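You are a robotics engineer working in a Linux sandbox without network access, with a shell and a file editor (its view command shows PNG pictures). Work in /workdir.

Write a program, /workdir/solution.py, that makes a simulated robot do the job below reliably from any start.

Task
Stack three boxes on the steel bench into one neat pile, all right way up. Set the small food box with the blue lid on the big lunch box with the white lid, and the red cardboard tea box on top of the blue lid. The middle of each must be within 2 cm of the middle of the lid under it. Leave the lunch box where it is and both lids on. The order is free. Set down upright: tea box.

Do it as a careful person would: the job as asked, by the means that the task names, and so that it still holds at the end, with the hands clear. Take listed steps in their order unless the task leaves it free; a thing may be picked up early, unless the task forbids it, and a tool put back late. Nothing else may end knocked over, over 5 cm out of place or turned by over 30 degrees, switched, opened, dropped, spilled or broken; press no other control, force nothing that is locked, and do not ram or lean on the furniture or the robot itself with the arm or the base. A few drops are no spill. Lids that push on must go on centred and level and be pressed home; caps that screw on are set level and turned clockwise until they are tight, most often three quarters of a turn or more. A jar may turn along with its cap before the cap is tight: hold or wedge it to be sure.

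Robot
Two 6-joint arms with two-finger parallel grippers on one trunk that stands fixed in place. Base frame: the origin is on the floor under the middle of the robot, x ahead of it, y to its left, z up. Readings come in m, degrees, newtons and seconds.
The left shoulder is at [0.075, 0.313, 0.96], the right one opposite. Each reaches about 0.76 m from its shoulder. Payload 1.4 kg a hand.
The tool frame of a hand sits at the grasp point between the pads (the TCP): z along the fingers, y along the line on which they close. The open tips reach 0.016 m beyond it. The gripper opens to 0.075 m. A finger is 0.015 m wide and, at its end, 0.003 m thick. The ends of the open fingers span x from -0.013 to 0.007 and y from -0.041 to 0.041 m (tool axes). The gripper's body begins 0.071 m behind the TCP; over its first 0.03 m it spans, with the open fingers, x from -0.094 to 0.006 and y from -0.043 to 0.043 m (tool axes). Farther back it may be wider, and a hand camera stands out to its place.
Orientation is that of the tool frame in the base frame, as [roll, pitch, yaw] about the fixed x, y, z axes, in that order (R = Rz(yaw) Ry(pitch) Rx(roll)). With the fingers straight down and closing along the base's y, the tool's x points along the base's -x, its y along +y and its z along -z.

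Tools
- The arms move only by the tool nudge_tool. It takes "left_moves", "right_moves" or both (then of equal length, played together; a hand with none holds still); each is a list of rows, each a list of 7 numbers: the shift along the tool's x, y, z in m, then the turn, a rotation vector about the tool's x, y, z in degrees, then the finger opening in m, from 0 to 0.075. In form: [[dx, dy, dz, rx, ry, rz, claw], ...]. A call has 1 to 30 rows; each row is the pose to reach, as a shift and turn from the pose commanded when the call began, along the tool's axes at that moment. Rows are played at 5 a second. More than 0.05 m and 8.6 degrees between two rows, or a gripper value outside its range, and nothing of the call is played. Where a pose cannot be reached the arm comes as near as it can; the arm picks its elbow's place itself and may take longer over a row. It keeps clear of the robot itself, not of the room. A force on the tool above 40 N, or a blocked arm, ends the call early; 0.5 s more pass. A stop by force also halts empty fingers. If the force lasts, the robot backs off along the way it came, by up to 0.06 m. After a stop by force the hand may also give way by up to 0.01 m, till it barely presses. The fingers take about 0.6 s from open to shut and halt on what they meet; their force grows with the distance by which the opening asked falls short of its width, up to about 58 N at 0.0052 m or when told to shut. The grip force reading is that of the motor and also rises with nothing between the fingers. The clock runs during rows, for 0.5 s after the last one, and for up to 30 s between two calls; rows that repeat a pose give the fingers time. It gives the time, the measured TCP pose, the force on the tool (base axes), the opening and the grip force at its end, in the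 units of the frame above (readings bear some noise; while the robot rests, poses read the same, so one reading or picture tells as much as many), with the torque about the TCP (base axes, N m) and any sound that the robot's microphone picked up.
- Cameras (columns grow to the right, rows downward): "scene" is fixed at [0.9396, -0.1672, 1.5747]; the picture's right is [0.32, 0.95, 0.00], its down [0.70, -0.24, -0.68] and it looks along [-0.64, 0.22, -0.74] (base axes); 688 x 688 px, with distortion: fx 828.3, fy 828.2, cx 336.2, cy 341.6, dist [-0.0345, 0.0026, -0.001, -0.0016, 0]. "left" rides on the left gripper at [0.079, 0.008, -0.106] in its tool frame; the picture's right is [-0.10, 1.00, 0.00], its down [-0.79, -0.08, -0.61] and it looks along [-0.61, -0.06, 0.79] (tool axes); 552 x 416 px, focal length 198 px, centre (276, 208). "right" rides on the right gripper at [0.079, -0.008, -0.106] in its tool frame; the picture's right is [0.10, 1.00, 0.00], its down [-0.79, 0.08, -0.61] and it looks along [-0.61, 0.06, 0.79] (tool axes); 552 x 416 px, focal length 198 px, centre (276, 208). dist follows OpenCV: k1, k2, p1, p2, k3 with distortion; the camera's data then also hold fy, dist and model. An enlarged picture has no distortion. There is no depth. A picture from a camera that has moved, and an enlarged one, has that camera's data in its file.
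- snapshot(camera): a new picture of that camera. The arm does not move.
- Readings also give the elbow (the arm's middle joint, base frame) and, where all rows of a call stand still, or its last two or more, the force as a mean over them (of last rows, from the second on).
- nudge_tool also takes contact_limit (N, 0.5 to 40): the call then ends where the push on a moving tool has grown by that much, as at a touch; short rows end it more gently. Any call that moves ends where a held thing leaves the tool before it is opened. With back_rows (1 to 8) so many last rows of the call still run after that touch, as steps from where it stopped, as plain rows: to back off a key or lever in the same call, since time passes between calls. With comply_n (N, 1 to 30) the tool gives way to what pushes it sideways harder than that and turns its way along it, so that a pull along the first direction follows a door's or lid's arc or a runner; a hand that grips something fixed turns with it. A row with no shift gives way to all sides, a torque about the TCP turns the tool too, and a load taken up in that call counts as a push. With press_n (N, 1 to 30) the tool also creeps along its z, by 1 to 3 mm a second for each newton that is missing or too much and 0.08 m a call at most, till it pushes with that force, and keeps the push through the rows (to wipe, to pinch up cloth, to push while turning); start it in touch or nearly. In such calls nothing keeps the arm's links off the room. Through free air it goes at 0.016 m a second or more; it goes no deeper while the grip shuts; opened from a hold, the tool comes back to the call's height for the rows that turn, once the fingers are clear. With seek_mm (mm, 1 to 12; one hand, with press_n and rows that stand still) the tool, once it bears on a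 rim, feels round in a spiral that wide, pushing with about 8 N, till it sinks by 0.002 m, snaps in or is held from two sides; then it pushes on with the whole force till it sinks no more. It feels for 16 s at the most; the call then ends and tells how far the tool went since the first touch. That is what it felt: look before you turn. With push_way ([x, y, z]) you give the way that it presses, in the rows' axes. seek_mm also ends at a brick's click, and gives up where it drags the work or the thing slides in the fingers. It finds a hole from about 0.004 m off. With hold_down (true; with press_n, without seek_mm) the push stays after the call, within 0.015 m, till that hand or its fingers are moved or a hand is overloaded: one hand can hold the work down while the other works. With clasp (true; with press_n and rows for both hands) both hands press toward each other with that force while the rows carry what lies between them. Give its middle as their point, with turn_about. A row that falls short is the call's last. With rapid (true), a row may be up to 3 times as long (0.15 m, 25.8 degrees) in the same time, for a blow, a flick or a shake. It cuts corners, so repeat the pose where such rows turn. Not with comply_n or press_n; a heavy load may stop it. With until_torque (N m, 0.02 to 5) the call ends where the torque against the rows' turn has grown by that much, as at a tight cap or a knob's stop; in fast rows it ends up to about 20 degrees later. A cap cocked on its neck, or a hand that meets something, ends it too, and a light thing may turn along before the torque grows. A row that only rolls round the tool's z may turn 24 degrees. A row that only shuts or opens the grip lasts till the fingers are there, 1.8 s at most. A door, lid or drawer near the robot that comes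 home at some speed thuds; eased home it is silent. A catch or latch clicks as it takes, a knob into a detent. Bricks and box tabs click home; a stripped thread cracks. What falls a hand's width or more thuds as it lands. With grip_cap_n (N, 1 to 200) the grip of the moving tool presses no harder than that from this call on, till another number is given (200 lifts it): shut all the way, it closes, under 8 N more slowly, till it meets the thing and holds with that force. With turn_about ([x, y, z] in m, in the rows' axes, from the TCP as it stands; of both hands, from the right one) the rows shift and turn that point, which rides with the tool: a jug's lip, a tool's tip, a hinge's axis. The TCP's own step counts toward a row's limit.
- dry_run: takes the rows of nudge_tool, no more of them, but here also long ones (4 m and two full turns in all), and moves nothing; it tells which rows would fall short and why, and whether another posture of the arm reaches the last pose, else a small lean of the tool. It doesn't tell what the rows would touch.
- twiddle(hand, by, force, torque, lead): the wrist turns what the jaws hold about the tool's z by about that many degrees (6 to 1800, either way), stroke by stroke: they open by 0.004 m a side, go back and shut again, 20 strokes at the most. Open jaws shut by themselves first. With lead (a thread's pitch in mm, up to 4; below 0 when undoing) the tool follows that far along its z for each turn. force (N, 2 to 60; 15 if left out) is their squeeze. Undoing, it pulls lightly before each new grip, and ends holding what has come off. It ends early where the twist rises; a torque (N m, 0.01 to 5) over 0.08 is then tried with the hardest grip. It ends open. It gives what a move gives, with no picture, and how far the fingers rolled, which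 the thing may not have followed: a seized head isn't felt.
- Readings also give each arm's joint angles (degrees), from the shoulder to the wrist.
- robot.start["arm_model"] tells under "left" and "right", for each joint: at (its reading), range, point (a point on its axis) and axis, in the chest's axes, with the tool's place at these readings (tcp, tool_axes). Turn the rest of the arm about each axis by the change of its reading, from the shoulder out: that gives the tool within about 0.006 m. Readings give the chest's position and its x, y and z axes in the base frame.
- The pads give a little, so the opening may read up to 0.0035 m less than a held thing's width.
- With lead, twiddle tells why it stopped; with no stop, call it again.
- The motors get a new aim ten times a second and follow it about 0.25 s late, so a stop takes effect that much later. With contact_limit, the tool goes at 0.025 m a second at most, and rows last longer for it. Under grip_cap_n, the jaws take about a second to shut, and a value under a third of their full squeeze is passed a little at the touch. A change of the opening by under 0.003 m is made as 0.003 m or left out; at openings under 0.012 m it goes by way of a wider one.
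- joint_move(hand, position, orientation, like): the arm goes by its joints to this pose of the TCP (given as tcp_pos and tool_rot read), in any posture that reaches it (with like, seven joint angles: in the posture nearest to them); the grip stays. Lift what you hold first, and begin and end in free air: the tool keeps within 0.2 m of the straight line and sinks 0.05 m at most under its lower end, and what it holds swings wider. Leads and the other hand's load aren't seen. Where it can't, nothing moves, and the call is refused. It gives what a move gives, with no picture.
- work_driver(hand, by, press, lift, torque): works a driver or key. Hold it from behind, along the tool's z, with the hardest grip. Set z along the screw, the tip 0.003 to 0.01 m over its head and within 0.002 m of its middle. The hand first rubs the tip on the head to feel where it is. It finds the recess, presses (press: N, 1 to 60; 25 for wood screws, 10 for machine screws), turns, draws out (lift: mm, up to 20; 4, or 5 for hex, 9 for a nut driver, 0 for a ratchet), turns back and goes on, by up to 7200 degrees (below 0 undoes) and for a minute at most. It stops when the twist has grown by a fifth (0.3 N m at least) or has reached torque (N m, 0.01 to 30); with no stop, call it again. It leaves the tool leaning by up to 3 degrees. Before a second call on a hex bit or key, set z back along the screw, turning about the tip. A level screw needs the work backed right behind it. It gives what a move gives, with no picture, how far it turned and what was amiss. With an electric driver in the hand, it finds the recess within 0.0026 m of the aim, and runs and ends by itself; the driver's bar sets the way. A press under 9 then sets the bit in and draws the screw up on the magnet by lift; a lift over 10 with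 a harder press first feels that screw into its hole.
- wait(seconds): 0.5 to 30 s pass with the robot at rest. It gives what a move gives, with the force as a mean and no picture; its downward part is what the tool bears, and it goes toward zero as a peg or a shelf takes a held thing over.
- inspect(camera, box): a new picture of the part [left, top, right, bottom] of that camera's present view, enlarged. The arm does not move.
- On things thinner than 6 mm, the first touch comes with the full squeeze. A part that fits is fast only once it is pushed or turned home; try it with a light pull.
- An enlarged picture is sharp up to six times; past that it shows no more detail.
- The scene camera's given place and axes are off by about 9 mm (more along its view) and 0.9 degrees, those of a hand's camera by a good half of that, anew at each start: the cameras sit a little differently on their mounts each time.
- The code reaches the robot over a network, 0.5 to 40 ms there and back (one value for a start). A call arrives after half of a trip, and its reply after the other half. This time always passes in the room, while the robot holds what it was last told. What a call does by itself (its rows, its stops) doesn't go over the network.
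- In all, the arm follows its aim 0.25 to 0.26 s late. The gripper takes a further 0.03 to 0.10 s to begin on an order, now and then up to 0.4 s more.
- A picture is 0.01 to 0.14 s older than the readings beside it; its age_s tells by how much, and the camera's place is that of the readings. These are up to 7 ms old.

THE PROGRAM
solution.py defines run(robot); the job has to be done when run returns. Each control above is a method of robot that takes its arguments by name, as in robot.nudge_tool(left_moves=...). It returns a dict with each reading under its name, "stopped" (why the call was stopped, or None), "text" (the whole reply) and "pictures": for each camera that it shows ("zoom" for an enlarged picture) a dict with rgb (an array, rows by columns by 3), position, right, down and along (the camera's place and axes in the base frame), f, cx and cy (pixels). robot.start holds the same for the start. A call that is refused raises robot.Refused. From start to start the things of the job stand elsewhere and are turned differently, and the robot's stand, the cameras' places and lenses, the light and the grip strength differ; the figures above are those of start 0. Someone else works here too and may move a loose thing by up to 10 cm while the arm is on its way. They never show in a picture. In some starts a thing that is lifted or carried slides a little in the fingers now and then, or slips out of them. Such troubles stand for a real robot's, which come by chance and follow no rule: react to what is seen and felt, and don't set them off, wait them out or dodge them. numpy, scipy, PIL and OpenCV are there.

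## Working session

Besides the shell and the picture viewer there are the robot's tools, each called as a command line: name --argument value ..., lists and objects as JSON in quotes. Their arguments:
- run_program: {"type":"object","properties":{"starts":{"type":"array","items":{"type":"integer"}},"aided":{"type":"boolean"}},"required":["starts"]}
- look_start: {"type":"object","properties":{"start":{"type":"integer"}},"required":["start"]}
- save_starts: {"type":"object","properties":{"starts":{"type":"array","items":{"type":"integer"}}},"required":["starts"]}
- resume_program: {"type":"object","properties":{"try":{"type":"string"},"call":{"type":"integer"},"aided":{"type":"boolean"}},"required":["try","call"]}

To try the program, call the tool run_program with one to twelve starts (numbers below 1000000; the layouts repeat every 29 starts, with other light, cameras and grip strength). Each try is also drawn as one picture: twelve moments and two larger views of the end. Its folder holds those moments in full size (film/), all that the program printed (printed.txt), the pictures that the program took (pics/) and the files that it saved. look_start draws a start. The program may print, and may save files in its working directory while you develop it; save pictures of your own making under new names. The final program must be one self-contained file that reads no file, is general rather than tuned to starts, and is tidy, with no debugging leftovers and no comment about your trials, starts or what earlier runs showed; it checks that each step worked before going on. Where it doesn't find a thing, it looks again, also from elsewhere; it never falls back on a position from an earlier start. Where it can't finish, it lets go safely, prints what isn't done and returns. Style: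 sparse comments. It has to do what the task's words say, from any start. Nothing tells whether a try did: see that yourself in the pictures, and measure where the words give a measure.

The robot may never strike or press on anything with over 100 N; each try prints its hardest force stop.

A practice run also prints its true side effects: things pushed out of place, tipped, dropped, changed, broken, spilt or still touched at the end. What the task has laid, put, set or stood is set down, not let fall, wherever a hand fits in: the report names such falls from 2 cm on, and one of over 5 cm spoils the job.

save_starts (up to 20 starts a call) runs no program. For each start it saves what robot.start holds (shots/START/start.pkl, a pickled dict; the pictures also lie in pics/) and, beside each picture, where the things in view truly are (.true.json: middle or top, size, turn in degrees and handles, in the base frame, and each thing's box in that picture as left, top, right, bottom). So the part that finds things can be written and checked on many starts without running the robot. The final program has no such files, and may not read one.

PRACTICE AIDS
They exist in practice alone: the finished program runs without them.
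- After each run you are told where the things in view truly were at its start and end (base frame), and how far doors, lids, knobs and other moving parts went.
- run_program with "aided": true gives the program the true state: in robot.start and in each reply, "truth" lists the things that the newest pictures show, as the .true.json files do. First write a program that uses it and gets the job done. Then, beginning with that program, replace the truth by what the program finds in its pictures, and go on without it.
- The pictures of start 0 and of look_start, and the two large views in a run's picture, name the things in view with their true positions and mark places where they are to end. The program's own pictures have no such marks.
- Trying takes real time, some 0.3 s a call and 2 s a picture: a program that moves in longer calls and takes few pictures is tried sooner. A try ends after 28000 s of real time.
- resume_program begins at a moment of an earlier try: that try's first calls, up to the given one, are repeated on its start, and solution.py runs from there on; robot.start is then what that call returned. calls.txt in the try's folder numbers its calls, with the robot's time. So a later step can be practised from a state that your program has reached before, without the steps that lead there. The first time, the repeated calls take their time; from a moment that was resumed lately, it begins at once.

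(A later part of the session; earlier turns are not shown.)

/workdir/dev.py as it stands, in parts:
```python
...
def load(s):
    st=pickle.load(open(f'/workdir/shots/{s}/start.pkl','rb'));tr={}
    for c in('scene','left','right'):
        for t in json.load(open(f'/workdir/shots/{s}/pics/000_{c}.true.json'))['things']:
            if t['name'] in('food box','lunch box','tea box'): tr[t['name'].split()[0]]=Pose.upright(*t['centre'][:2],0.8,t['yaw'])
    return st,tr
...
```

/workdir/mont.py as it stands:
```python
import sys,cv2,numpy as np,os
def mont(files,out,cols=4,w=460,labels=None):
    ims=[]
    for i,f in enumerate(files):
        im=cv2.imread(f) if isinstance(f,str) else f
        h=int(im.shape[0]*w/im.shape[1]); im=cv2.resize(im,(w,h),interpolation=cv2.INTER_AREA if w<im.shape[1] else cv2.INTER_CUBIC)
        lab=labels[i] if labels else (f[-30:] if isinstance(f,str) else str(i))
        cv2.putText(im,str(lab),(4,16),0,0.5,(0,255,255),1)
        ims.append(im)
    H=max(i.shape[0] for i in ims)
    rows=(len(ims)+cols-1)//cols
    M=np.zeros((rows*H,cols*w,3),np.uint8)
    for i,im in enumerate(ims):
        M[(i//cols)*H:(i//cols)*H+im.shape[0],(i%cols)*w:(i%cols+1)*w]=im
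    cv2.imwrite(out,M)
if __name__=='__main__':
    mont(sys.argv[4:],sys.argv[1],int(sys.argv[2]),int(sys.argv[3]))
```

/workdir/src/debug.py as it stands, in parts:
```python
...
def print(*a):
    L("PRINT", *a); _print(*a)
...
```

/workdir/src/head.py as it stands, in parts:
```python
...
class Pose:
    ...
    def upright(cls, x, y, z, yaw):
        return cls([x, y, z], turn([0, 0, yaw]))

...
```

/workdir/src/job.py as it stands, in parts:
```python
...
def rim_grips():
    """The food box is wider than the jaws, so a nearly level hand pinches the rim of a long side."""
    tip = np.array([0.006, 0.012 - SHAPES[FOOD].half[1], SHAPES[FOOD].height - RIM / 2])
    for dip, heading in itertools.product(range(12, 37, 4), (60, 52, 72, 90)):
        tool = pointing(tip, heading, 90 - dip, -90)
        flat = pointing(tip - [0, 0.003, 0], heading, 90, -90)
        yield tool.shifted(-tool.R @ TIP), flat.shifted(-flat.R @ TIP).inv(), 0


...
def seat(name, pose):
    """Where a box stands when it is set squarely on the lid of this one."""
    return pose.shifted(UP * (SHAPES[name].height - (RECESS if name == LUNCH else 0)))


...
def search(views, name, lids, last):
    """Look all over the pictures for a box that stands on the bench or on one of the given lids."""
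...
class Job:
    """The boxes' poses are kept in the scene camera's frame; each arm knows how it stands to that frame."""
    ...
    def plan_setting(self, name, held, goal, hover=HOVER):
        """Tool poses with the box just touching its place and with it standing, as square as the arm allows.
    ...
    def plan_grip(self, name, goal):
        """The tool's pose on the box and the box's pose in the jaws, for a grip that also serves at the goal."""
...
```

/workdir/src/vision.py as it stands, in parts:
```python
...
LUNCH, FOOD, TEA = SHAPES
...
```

run_program --starts '[115,100,110,144,173,129,158,150,143,202]' --aided true

```text
start 115: the program ran to its end; ended at 134 s after 131 calls; force stops 0; side effects: none; picture: runs/028_start115/film.png
truly, at the start (base frame, m): food box middle [0.48, 0.17, 0.83], turned -90.0 degrees; lid middle [0.49, -0.06, 0.861], turned -90.0 degrees; tea box middle [0.387, -0.31, 0.839], turned 0.0 degrees; lid middle [0.48, 0.17, 0.859], turned -90.0 degrees; tumbler middle [0.65, -0.3, 0.846], turned -90.0 degrees; handleless tea cup middle [0.635, -0.385, 0.839], turned -90.0 degrees; mug middle [0.65, -0.175, 0.847], turned -70.0 degrees; lunch box middle [0.49, -0.06, 0.831], turned -90.0 degrees; teapot lid middle [0.67, -0.508, 0.903], turned 80.0 degrees; teapot middle [0.67, -0.51, 0.847], turned 80.0 degrees; top bench unit drawer middle [0.647, -0.072, 0.688], slid to 0.0 (shut 0.0, open 0.605); mug middle [0.71, -0.06, 0.847], turned -120.0 degrees; toaster lever middle [0.856, -0.26, 0.926], slid to -0.0 (shut 0.0, open 0.076); handleless tea cup middle [0.805, -0.105, 0.839], turned -90.0 degrees; measuring jug middle [0.85, -0.435, 0.862], turned 10.0 degrees; toaster middle [0.887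, -0.26, 0.895], turned -90.0 degrees
truly, at the end (base frame, m): food box middle [0.491, -0.06, 0.896], turned -89.0 degrees; lid middle [0.49, -0.06, 0.861], turned -90.0 degrees; tea box middle [0.493, -0.057, 0.973], turned 91.0 degrees; lid middle [0.491, -0.06, 0.925], turned -89.0 degrees
truly, parts that move: top bench unit drawer slides from 0 (shut) to 605 (open) mm: 0 at the start, 0 to 0 on the way, 0 at the end; toaster lever slides from 0 (shut) to 76 (open) mm: -0 at the start, -0 to -0 on the way, -0 at the end; second bench unit drawer slides from 0 (shut) to 605 (open) mm: 0 at the start, 0 to 0 on the way, 0 at the end; kettle switch turns from 0 (shut) to 14 (open) degrees: 0 at the start, 0 to 0 on the way, 0 at the end; toaster browning dial turns from 0 (shut) to 250 (open) degrees: 100 at the start, 100 to 100 on the way, 100 at the end; kettle lid turns from 0 (shut) to 82 (open) degrees: -0 at the start, -0 to -0 on the way, -0 at the end
Done: the food box stands on the lunch box, 1 mm from the middle.
Done: the tea box stands on the food box, 2 mm from the middle.

start 100: the program ran to its end; ended at 168 s after 156 calls; force stops 0; side effects: none; picture: runs/028_start100/film.png
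truly, at the start (base frame, m): food box middle [0.43, 0.22, 0.83], turned -90.0 degrees; lid middle [0.44, -0.01, 0.861], turned -90.0 degrees; tea box middle [0.366, -0.186, 0.839], turned 0.0 degrees; lid middle [0.43, 0.22, 0.859], turned -90.0 degrees; handleless tea cup middle [0.585, -0.335, 0.839], turned -90.0 degrees; tumbler middle [0.6, -0.25, 0.846], turned -90.0 degrees; teapot lid middle [0.62, -0.458, 0.903], turned 80.0 degrees; mug middle [0.6, -0.125, 0.847], turned -70.0 degrees; teapot middle [0.62, -0.46, 0.847], turned 80.0 degrees; lunch box middle [0.44, -0.01, 0.831], turned -90.0 degrees; top bench unit drawer middle [0.597, -0.022, 0.688], slid to 0.0 (shut 0.0, open 0.605); mug middle [0.66, -0.01, 0.847], turned -120.0 degrees; measuring jug middle [0.8, -0.385, 0.862], turned 10.0 degrees; toaster lever middle [0.806, -0.21, 0.926], slid to -0.0 (shut 0.0, open 0.076); handleless tea cup middle [0.755, -0.055, 0.839], turned -90.0 degrees; toaster middle [0.837, -0.21, 0.895], turned -90.0 degrees
truly, at the end (base frame, m): food box middle [0.442, -0.01, 0.896], turned -88.0 degrees; lid middle [0.44, -0.01, 0.861], turned -90.0 degrees; tea box middle [0.442, -0.012, 0.973], turned 94.0 degrees; lid middle [0.442, -0.01, 0.925], turned -88.0 degrees; teapot lid middle [0.62, -0.458, 0.903], turned 80.0 degrees
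truly, parts that move: top bench unit drawer slides from 0 (shut) to 605 (open) mm: 0 at the start, 0 to 0 on the way, 0 at the end; toaster lever slides from 0 (shut) to 76 (open) mm: -0 at the start, -0 to -0 on the way, -0 at the end; kettle switch turns from 0 (shut) to 14 (open) degrees: 0 at the start, 0 to 0 on the way, 0 at the end; toaster browning dial turns from 0 (shut) to 250 (open) degrees: 100 at the start, 100 to 100 on the way, 100 at the end; second bench unit drawer slides from 0 (shut) to 605 (open) mm: 0 at the start, 0 to 0 on the way, 0 at the end; kettle lid turns from 0 (shut) to 82 (open) degrees: -0 at the start, -0 to -0 on the way, -0 at the end
Looking again: the right arm was stopped (stopped in row 6 (right hand): the held thing left the tool; the commanded pose is now the measured one).
Done: the food box stands on the lunch box, 1 mm from the middle.
Done: the tea box stands on the food box, 1 mm from the middle.

start 110: the program ran to its end; ended at 124 s after 123 calls; force stops 0; side effects: none; picture: runs/028_start110/film.png
truly, at the start (base frame, m): food box middle [0.48, 0.17, 0.83], turned -90.0 degrees; lid middle [0.49, -0.06, 0.861], turned -90.0 degrees; tea box middle [0.398, -0.254, 0.839], turned 0.0 degrees; lid middle [0.48, 0.17, 0.859], turned -90.0 degrees; lunch box middle [0.49, -0.06, 0.831], turned -90.0 degrees; mug middle [0.65, -0.175, 0.847], turned -70.0 degrees
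truly, at the end (base frame, m): food box middle [0.492, -0.061, 0.896], turned -89.0 degrees; lid middle [0.49, -0.06, 0.861], turned -90.0 degrees; tea box middle [0.492, -0.056, 0.973], turned 91.0 degrees; lid middle [0.492, -0.061, 0.925], turned -89.0 degrees
truly, parts that move: toaster cancel button slides from 0 (shut) to 2 (open) mm: -0 at the start, -0 to -0 on the way, -0 at the end; top bench unit drawer slides from 0 (shut) to 605 (open) mm: 0 at the start, 0 to 0 on the way, 0 at the end; second bench unit drawer slides from 0 (shut) to 605 (open) mm: 0 at the start, 0 to 0 on the way, 0 at the end; kettle switch turns from 0 (shut) to 14 (open) degrees: 0 at the start, 0 to 0 on the way, 0 at the end; toaster browning dial turns from 0 (shut) to 250 (open) degrees: 100 at the start, 100 to 100 on the way, 100 at the end; toaster lever slides from 0 (shut) to 76 (open) mm: -0 at the start, -0 to -0 on the way, -0 at the end
Done: the food box stands on the lunch box, 2 mm from the middle.
Done: the tea box stands on the food box, 1 mm from the middle.

start 144: the program ran to its end; ended at 126 s after 128 calls; force stops 0; side effects: none; picture: runs/028_start144/film.png
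truly, at the start (base frame, m): food box middle [0.48, 0.17, 0.83], turned -90.0 degrees; lid middle [0.49, -0.06, 0.861], turned -90.0 degrees; tea box middle [0.387, -0.31, 0.839], turned 0.0 degrees; lid middle [0.48, 0.17, 0.859], turned -90.0 degrees; lunch box middle [0.49, -0.06, 0.831], turned -90.0 degrees; mug middle [0.65, -0.175, 0.847], turned -70.0 degrees
truly, at the end (base frame, m): food box middle [0.489, -0.06, 0.896], turned -89.0 degrees; lid middle [0.49, -0.06, 0.861], turned -90.0 degrees; tea box middle [0.489, -0.059, 0.973], turned 92.0 degrees; lid middle [0.489, -0.06, 0.925], turned -89.0 degrees
truly, parts that move: top bench unit drawer slides from 0 (shut) to 605 (open) mm: 0 at the start, 0 to 0 on the way, 0 at the end; second bench unit drawer slides from 0 (shut) to 605 (open) mm: 0 at the start, 0 to 0 on the way, 0 at the end; toaster browning dial turns from 0 (shut) to 250 (open) degrees: 100 at the start, 100 to 100 on the way, 100 at the end; kettle switch turns from 0 (shut) to 14 (open) degrees: 0 at the start, 0 to 0 on the way, 0 at the end; toaster lever slides from 0 (shut) to 76 (open) mm: -0 at the start, -0 to -0 on the way, -0 at the end; kettle lid turns from 0 (shut) to 82 (open) degrees: -0 at the start, -0 to -0 on the way, -0 at the end
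Done: the food box stands on the lunch box, 2 mm from the middle.
Done: the tea box stands on the food box, 1 mm from the middle.

start 173: the program ran to its end; ended at 161 s after 162 calls; force stops 0; side effects: none; picture: runs/028_start173/film.png
truly, at the start (base frame, m): food box middle [0.48, 0.17, 0.83], turned -90.0 degrees; lid middle [0.49, -0.06, 0.861], turned -90.0 degrees; tea box middle [0.387, -0.31, 0.839], turned 0.0 degrees; lid middle [0.48, 0.17, 0.859], turned -90.0 degrees; lunch box middle [0.49, -0.06, 0.831], turned -90.0 degrees; mug middle [0.65, -0.175, 0.847], turned -70.0 degrees; sponge middle [0.67, 0.265, 0.816]; tumbler middle [0.65, -0.3, 0.846], turned -90.0 degrees
truly, at the end (base frame, m): food box middle [0.49, -0.06, 0.896], turned -90.0 degrees; lid middle [0.49, -0.06, 0.861], turned -90.0 degrees; tea box middle [0.491, -0.057, 0.973], turned 90.0 degrees; lid middle [0.49, -0.06, 0.925], turned -90.0 degrees
truly, parts that move: top bench unit drawer slides from 0 (shut) to 605 (open) mm: 0 at the start, 0 to 0 on the way, 0 at the end; second bench unit drawer slides from 0 (shut) to 605 (open) mm: 0 at the start, 0 to 0 on the way, 0 at the end; toaster browning dial turns from 0 (shut) to 250 (open) degrees: 100 at the start, 100 to 100 on the way, 100 at the end; kettle switch turns from 0 (shut) to 14 (open) degrees: 0 at the start, 0 to 0 on the way, 0 at the end; toaster lever slides from 0 (shut) to 76 (open) mm: -0 at the start, -0 to -0 on the way, -0 at the end; kettle lid turns from 0 (shut) to 82 (open) degrees: -0 at the start, -0 to -0 on the way, -0 at the end
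Looking again: the right arm was stopped (stopped in row 7 (right hand): the held thing left the tool; the commanded pose is now the measured one).
Done: the food box stands on the lunch box, 0 mm from the middle.
Done: the tea box stands on the food box, 6 mm from the middle.

start 129: the program ran to its end; ended at 122 s after 118 calls; force stops 0; side effects: none; picture: runs/028_start129/film.png
truly, at the start (base frame, m): food box middle [0.43, 0.22, 0.83], turned -90.0 degrees; lid middle [0.44, -0.01, 0.861], turned -90.0 degrees; tea box middle [0.366, -0.186, 0.839], turned 0.0 degrees; lid middle [0.43, 0.22, 0.859], turned -90.0 degrees; handleless tea cup middle [0.585, -0.335, 0.839], turned -90.0 degrees; tumbler middle [0.6, -0.25, 0.846], turned -90.0 degrees; teapot lid middle [0.62, -0.458, 0.903], turned 80.0 degrees; mug middle [0.6, -0.125, 0.847], turned -70.0 degrees; teapot middle [0.62, -0.46, 0.847], turned 80.0 degrees; lunch box middle [0.44, -0.01, 0.831], turned -90.0 degrees; top bench unit drawer middle [0.597, -0.022, 0.688], slid to 0.0 (shut 0.0, open 0.605); mug middle [0.66, -0.01, 0.847], turned -120.0 degrees; measuring jug middle [0.8, -0.385, 0.862], turned 10.0 degrees; toaster lever middle [0.806, -0.21, 0.926], slid to -0.0 (shut 0.0, open 0.076); handleless tea cup middle [0.755, -0.055, 0.839], turned -90.0 degrees; toaster middle [0.837, -0.21, 0.895], turned -90.0 degrees
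truly, at the end (base frame, m): food box middle [0.444, -0.01, 0.896], turned -89.0 degrees; lid middle [0.44, -0.01, 0.861], turned -90.0 degrees; tea box middle [0.446, -0.007, 0.973], turned 93.0 degrees; lid middle [0.444, -0.01, 0.925], turned -89.0 degrees; teapot lid middle [0.62, -0.458, 0.903], turned 80.0 degrees
truly, parts that move: top bench unit drawer slides from 0 (shut) to 605 (open) mm: 0 at the start, 0 to 0 on the way, 0 at the end; toaster lever slides from 0 (shut) to 76 (open) mm: -0 at the start, -0 to -0 on the way, -0 at the end; second bench unit drawer slides from 0 (shut) to 605 (open) mm: 0 at the start, 0 to 0 on the way, 0 at the end; toaster browning dial turns from 0 (shut) to 250 (open) degrees: 100 at the start, 100 to 100 on the way, 100 at the end; kettle switch turns from 0 (shut) to 14 (open) degrees: 0 at the start, 0 to 0 on the way, 0 at the end; kettle lid turns from 0 (shut) to 82 (open) degrees: -0 at the start, -0 to -0 on the way, -0 at the end
Done: the food box stands on the lunch box, 2 mm from the middle.
Done: the tea box stands on the food box, 4 mm from the middle.

start 158: the program ran to its end; ended at 122 s after 114 calls; force stops 0; side effects: none; picture: runs/028_start158/film.png
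truly, at the start (base frame, m): food box middle [0.43, 0.22, 0.83], turned -90.0 degrees; lid middle [0.44, -0.01, 0.861], turned -90.0 degrees; tea box middle [0.366, -0.186, 0.839], turned 0.0 degrees; lid middle [0.43, 0.22, 0.859], turned -90.0 degrees; handleless tea cup middle [0.585, -0.335, 0.839], turned -90.0 degrees; tumbler middle [0.6, -0.25, 0.846], turned -90.0 degrees; teapot lid middle [0.62, -0.458, 0.903], turned 80.0 degrees; mug middle [0.6, -0.125, 0.847], turned -70.0 degrees; teapot middle [0.62, -0.46, 0.847], turned 80.0 degrees; lunch box middle [0.44, -0.01, 0.831], turned -90.0 degrees; toaster browning dial middle [0.697, -0.24, 0.838], turned to 100.0 degrees (shut 0.0, open 250.0); toaster cancel button middle [0.7, -0.18, 0.838], slid to -0.0 (shut 0.0, open 0.002); top bench unit drawer middle [0.597, -0.022, 0.688], slid to 0.0 (shut 0.0, open 0.605); mug middle [0.66, -0.01, 0.847], turned -120.0 degrees; measuring jug middle [0.8, -0.385, 0.862], turned 10.0 degrees; toaster lever middle [0.806, -0.21, 0.926], slid to -0.0 (shut 0.0, open 0.076)
truly, at the end (base frame, m): food box middle [0.442, -0.01, 0.896], turned -88.0 degrees; lid middle [0.44, -0.01, 0.861], turned -90.0 degrees; tea box middle [0.443, -0.006, 0.973], turned 89.0 degrees; lid middle [0.442, -0.01, 0.925], turned -88.0 degrees; teapot lid middle [0.62, -0.458, 0.903], turned 80.0 degrees
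truly, parts that move: toaster browning dial turns from 0 (shut) to 250 (open) degrees: 100 at the start, 100 to 100 on the way, 100 at the end; toaster cancel button slides from 0 (shut) to 2 (open) mm: -0 at the start, -0 to -0 on the way, -0 at the end; top bench unit drawer slides from 0 (shut) to 605 (open) mm: 0 at the start, 0 to 0 on the way, 0 at the end; toaster lever slides from 0 (shut) to 76 (open) mm: -0 at the start, -0 to -0 on the way, -0 at the end; second bench unit drawer slides from 0 (shut) to 605 (open) mm: 0 at the start, 0 to 0 on the way, 0 at the end; kettle switch turns from 0 (shut) to 14 (open) degrees: 0 at the start, 0 to 0 on the way, 0 at the end
Done: the food box stands on the lunch box, 1 mm from the middle.
Done: the tea box stands on the food box, 2 mm from the middle.

start 150: the program ran to its end; ended at 131 s after 123 calls; force stops 0; side effects: none; picture: runs/028_start150/film.png
truly, at the start (base frame, m): food box middle [0.43, 0.22, 0.83], turned -90.0 degrees; lid middle [0.44, -0.01, 0.861], turned -90.0 degrees; tea box middle [0.382, -0.176, 0.839], turned 0.0 degrees; lid middle [0.43, 0.22, 0.859], turned -90.0 degrees; handleless tea cup middle [0.585, -0.335, 0.839], turned -90.0 degrees; tumbler middle [0.6, -0.25, 0.846], turned -90.0 degrees; teapot lid middle [0.62, -0.458, 0.903], turned 80.0 degrees; mug middle [0.6, -0.125, 0.847], turned -70.0 degrees; teapot middle [0.62, -0.46, 0.847], turned 80.0 degrees; lunch box middle [0.44, -0.01, 0.831], turned -90.0 degrees; toaster browning dial middle [0.697, -0.24, 0.838], turned to 100.0 degrees (shut 0.0, open 250.0); sponge middle [0.62, 0.315, 0.816]; top bench unit drawer middle [0.597, -0.022, 0.688], slid to 0.0 (shut 0.0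, open 0.605); mug middle [0.66, -0.01, 0.847], turned -120.0 degrees; measuring jug middle [0.8, -0.385, 0.862], turned 10.0 degrees; toaster lever middle [0.806, -0.21, 0.926], slid to -0.0 (shut 0.0, open 0.076)
truly, at the end (base frame, m): food box middle [0.446, -0.012, 0.896], turned -90.0 degrees; lid middle [0.44, -0.01, 0.861], turned -90.0 degrees; tea box middle [0.449, -0.008, 0.973], turned 90.0 degrees; lid middle [0.446, -0.012, 0.925], turned -90.0 degrees; teapot lid middle [0.62, -0.458, 0.903], turned 80.0 degrees
truly, parts that move: toaster browning dial turns from 0 (shut) to 250 (open) degrees: 100 at the start, 100 to 100 on the way, 100 at the end; top bench unit drawer slides from 0 (shut) to 605 (open) mm: 0 at the start, 0 to 0 on the way, 0 at the end; toaster lever slides from 0 (shut) to 76 (open) mm: -0 at the start, -0 to -0 on the way, -0 at the end; kettle switch turns from 0 (shut) to 14 (open) degrees: 0 at the start, 0 to 0 on the way, 0 at the end; second bench unit drawer slides from 0 (shut) to 605 (open) mm: 0 at the start, 0 to 0 on the way, 0 at the end; kettle lid turns from 0 (shut) to 82 (open) degrees: -0 at the start, -0 to -0 on the way, -0 at the end
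Done: the food box stands on the lunch box, 4 mm from the middle.
Done: the tea box stands on the food box, 7 mm from the middle.

start 143: the program ran to its end; ended at 120 s after 119 calls; force stops 0; side effects: none; picture: runs/028_start143/film.png
truly, at the start (base frame, m): food box middle [0.43, 0.17, 0.83], turned -90.0 degrees; lid middle [0.44, -0.06, 0.861], turned -90.0 degrees; tea box middle [0.396, -0.387, 0.839], turned 0.0 degrees; lid middle [0.43, 0.17, 0.859], turned -90.0 degrees; lunch box middle [0.44, -0.06, 0.831], turned -90.0 degrees; sponge middle [0.62, 0.265, 0.816]; mug middle [0.6, -0.175, 0.847], turned -70.0 degrees; tumbler middle [0.6, -0.3, 0.846], turned -90.0 degrees
truly, at the end (base frame, m): food box middle [0.44, -0.061, 0.896], turned -89.0 degrees; lid middle [0.44, -0.06, 0.861], turned -90.0 degrees; tea box middle [0.439, -0.053, 0.973], turned 91.0 degrees; lid middle [0.44, -0.061, 0.925], turned -89.0 degrees; teapot lid middle [0.62, -0.508, 0.903], turned 80.0 degrees
truly, parts that move: toaster cancel button slides from 0 (shut) to 2 (open) mm: -0 at the start, -0 to -0 on the way, -0 at the end; toaster browning dial turns from 0 (shut) to 250 (open) degrees: 100 at the start, 100 to 100 on the way, 100 at the end; top bench unit drawer slides from 0 (shut) to 605 (open) mm: 0 at the start, 0 to 0 on the way, 0 at the end; kettle switch turns from 0 (shut) to 14 (open) degrees: 0 at the start, 0 to 0 on the way, 0 at the end; second bench unit drawer slides from 0 (shut) to 605 (open) mm: 0 at the start, 0 to 0 on the way, 0 at the end; toaster lever slides from 0 (shut) to 76 (open) mm: -0 at the start, -0 to -0 on the way, -0 at the end
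Done: the food box stands on the lunch box, 1 mm from the middle.
Done: the tea box stands on the food box, 11 mm from the middle.

start 202: the program ran to its end; ended at 135 s after 127 calls; force stops 0; side effects: none; picture: runs/028_start202/film.png
truly, at the start (base frame, m): food box middle [0.48, 0.17, 0.83], turned -90.0 degrees; lid middle [0.49, -0.06, 0.861], turned -90.0 degrees; tea box middle [0.387, -0.31, 0.839], turned 0.0 degrees; lid middle [0.48, 0.17, 0.859], turned -90.0 degrees; lunch box middle [0.49, -0.06, 0.831], turned -90.0 degrees; sponge middle [0.67, 0.265, 0.816]; mug middle [0.65, -0.175, 0.847], turned -70.0 degrees
truly, at the end (base frame, m): food box middle [0.494, -0.058, 0.896], turned -88.0 degrees; lid middle [0.49, -0.06, 0.861], turned -90.0 degrees; tea box middle [0.494, -0.055, 0.973], turned 92.0 degrees; lid middle [0.494, -0.058, 0.925], turned -88.0 degrees
truly, parts that move: top bench unit drawer slides from 0 (shut) to 605 (open) mm: 0 at the start, 0 to 0 on the way, 0 at the end; second bench unit drawer slides from 0 (shut) to 605 (open) mm: 0 at the start, 0 to 0 on the way, 0 at the end; toaster browning dial turns from 0 (shut) to 250 (open) degrees: 100 at the start, 100 to 100 on the way, 100 at the end; kettle switch turns from 0 (shut) to 14 (open) degrees: 0 at the start, 0 to 0 on the way, 0 at the end; toaster lever slides from 0 (shut) to 76 (open) mm: -0 at the start, -0 to -0 on the way, -0 at the end; kettle lid turns from 0 (shut) to 82 (open) degrees: -0 at the start, -0 to -0 on the way, -0 at the end
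Done: the food box stands on the lunch box, 3 mm from the middle.
Done: the tea box stands on the food box, 3 mm from the middle.
```

```bash
cd /workdir && for d in runs/028* runs/026*; do echo -n "${d:5} "; grep "plan tea" $d/log.txt | tail -1 | awk '{printf "lean%d ", 90-$6}'; grep "held tea" $d/log.txt | sed 's/.* w \([0-9.]*\) drot \(\[[^]]*\]\) dp \(\[[^]]*\]\).*/\1 \3/; s/  */ /g; s/\. / /g; s/\.\]/]/' | tr '\n' '|'; echo; done | cut -c1-170; cat > t40.py <<'E'
from dev import *
class R: pass
st,tr=load(0);r=R();r.start=st;j=Job(r);arm=j.arms['left']
for y in (0.12,0.19,0.25,0.31,0.37):
    o=[]
    for x in (0.33,0.35,0.37,0.39,0.41,0.43):
        L=Pose.upright(0.44,min(-0.01,y-0.21),0.8,90);j.at={LUNCH:L,FOOD:Pose.upright(x,y,0.8,90)};g=seat(LUNCH,L)
        try:
            tool,held=j.plan_grip(FOOD,g);a,_,sk=j.plan_setting(FOOD,held,g)
            o.append('%.2f d%.0f h%.0f sk%d'%(x,tool.tilt-90,np.degrees(np.arctan2(tool.R[1,2],tool.R[0,2])),sk))
        except Trouble as e: o.append('%.2f FAIL'%x)
    print(y,' | '.join(o),flush=True)
E
python t40.py
```

```text
028_start100 lean42 0.0642 [ 3 0 -4]|0.0642 [ 0 -0 0]|0.0642 [-0 -0 0]|
028_start110 lean50 0.0645 [-5 0 -2]|0.0643 [ 0 -0 -1]|0.0643 [-0 0 -1]|
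028_start115 lean42 0.0643 [-4 0 -2]|0.0643 [-3 -0 -0]|0.0643 [-3 -0 0]|
028_start129 lean42 0.0645 [-6 1 -3]|0.0645 [-5 -0 -4]|0.0643 [-4 0 -2]|
028_start143 lean42 0.0642 [ 3 -0 -1]|0.0642 [ 3 0 -4]|0.0642 [ 2 0 -2]|
028_start144 lean42 0.0642 [ 7 0 -0]|0.0642 [6 0 1]|0.0642 [8 1 1]|
028_start150 lean42 0.0632 [-3 1 -4]|0.0632 [-2 1 -3]|0.0632 [-2 1 -3]|
028_start158 lean42 0.0641 [-1 0 -3]|0.0641 [-1 -0 -4]|
028_start173 lean42 0.0643 [ 2 1 -1]|0.0643 [4 1 1]|0.0643 [9 0 3]|0.0643 [9 0 3]|
028_start202 lean42 0.0644 [-1 -0 -3]|0.0644 [-2 -0 -2]|0.0644 [ 0 -0 -1]|
026_start104 lean58 0.0643 [-3 0 -1]|0.0643 [-3 -0 -2]|0.0643 [-3 -0 -1]|
026_start114 lean50 0.0643 [ 2 0 -0]|0.0643 [-2 1 -2]|0.0643 [-0 0 -1]|
026_start115 lean50 0.0643 [ 2 -0 -6]|
026_start116 lean42 0.0641 [-1 -0 0]|0.0641 [ 0 -0 -2]|0.0641 [-2 -0 -4]|
026_start117 lean50 0.065 [-5 0 -5]|0.0642 [-2 1 -1]|0.0642 [1 0 1]|
026_start118 lean50 0.0639 [-4 1 -9]|0.0631 [ 9 -0 4]|0.0631 [10 0 4]|
026_start119 lean50 0.0644 [-3 0 -3]|0.0641 [ 4 -0 2]|0.0641 [ 5 -0 3]|
026_start120 lean50 0.0643 [ 2 0 -2]|0.0643 [0 0 2]|0.0643 [-0 0 3]|
026_start121 lean50 0.0635 [ 5 0 -3]|0.0634 [6 0 1]|0.0634 [9 0 3]|
026_start122 lean50 0.0641 [ 2 -0 -4]|0.0641 [3 0 1]|0.0641 [4 0 0]|
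026_start123 lean50 0.0644 [-1 1 -5]|0.0644 [-2 0 -5]|0.0644 [-2 0 -5]|
026_start124 lean58 0.0643 [-3 0 2]|0.0643 [-1 0 2]|0.0643 [-1 0 3]|
0.12 0.33 FAIL | 0.35 FAIL | 0.37 d36 h60 sk6 | 0.39 d28 h52 sk6 | 0.41 d20 h52 sk6 | 0.43 d20 h60 sk6
0.19 0.33 FAIL | 0.35 FAIL | 0.37 d36 h52 sk6 | 0.39 d28 h52 sk6 | 0.41 d20 h52 sk6 | 0.43 d16 h52 sk6
0.25 0.33 FAIL | 0.35 d32 h52 sk6 | 0.37 d20 h52 sk6 | 0.39 d16 h52 sk6 | 0.41 d12 h52 sk6 | 0.43 d12 h52 sk6
0.31 0.33 FAIL | 0.35 d36 h72 sk6 | 0.37 d24 h60 sk6 | 0.39 d16 h60 sk6 | 0.41 d12 h60 sk6 | 0.43 d12 h60 sk6
0.37 0.33 FAIL | 0.35 d16 h52 sk6 | 0.37 d16 h60 sk6 | 0.39 d16 h60 sk6 | 0.41 d12 h60 sk6 | 0.43 d12 h60 sk6
```

```bash
cd /workdir && cp src/job.py /tmp/job_keep.py && sed -i 's/itertools.product(range(12, 37, 4), (60, 52, 72, 90))/itertools.product(range(12, 45, 4), (60, 52, 72, 90, 42))/' src/job.py && python t40.py; cp /tmp/job_keep.py src/job.py; python - <<'E'
import glob,re
# did any box move between pictures before the arm had touched it?
n=0
for f in sorted(glob.glob('/workdir/runs/0[12]*/log.txt')):
    first={};picked=set();rep=set()
    for l in open(f):
        m=re.search(r'picked (\w+)',l)
        if m: picked.add(m.group(1)[:4].strip())
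        if '      true' in l:
            for name,c in re.findall(r'(\w+) +\[([^\]]*)\]',l):
                c=[float(x) for x in c.split(',')];first.setdefault(name,c)
                if name not in picked and name not in rep and max(abs(a-b) for a,b in zip(c,first[name]))>0.012: print(f[13:30],name,first[name],c);rep.add(name)
    n+=bool(first)
print(n,'logs')
E
```

```text
0.12 0.33 d40 h42 sk6 | 0.35 d32 h42 sk6 | 0.37 d28 h42 sk6 | 0.39 d20 h42 sk6 | 0.41 d20 h52 sk6 | 0.43 d16 h42 sk6
0.19 0.33 d36 h42 sk6 | 0.35 d28 h42 sk6 | 0.37 d20 h42 sk6 | 0.39 d16 h42 sk6 | 0.41 d16 h42 sk6 | 0.43 d12 h42 sk6
0.25 0.33 d40 h60 sk6 | 0.35 d32 h52 sk6 | 0.37 d16 h42 sk6 | 0.39 d16 h52 sk6 | 0.41 d12 h52 sk6 | 0.43 d12 h52 sk6
0.31 0.33 d44 h72 sk6 | 0.35 d36 h72 sk6 | 0.37 d16 h42 sk6 | 0.39 d16 h60 sk6 | 0.41 d12 h60 sk6 | 0.43 d12 h60 sk6
0.37 0.33 d16 h42 sk6 | 0.35 d16 h52 sk6 | 0.37 d16 h60 sk6 | 0.39 d16 h60 sk6 | 0.41 d12 h60 sk6 | 0.43 d12 h60 sk6
/013_start0/log.t lunc [0.49, -0.01, 0.831] [0.503, -0.002, 0.831]
/016_start4/log.t food [0.48, 0.22, 0.83] [0.494, 0.219, 0.83]
95 logs
```

```bash
cd /workdir && ls && wc -l src/*.py solution.py && cat build.sh
```

```text
base.py
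build.sh
dev.py
ed.py
exp.py
kin.py
lg
log.txt
mont.py
pics
rep.py
runs
shots
show_truth.py
sm
solution.py
src
start0
t1.py
t10.py
t11.py
t12.py
t13.py
t14.py
t15.py
t16.py
t17.py
t18.py
t19.py
t2.py
t20.py
t21.py
t22.py
t23.py
t24.py
t25.py
t26.py
t27.py
t28.py
t29.py
t3.py
t30.py
t31.py
t32.py
t33.py
t34.py
t35.py
t36.py
t37.py
t38.py
t39.py
t3b.py
t4.py
t40.py
t5.py
t6.py
t7.py
t8.py
t9.py
v
   218 src/arms.py
   153 src/debug.py
    70 src/head.py
   499 src/job.py
   407 src/vision.py
  1347 solution.py
  2694 total
#!/bin/bash
cd /workdir
cat src/head.py src/vision.py src/arms.py src/job.py > solution.py
if [ "$1" = debug ]; then sed "s/__EMU__/$2/" src/debug.py >> solution.py; fi
```

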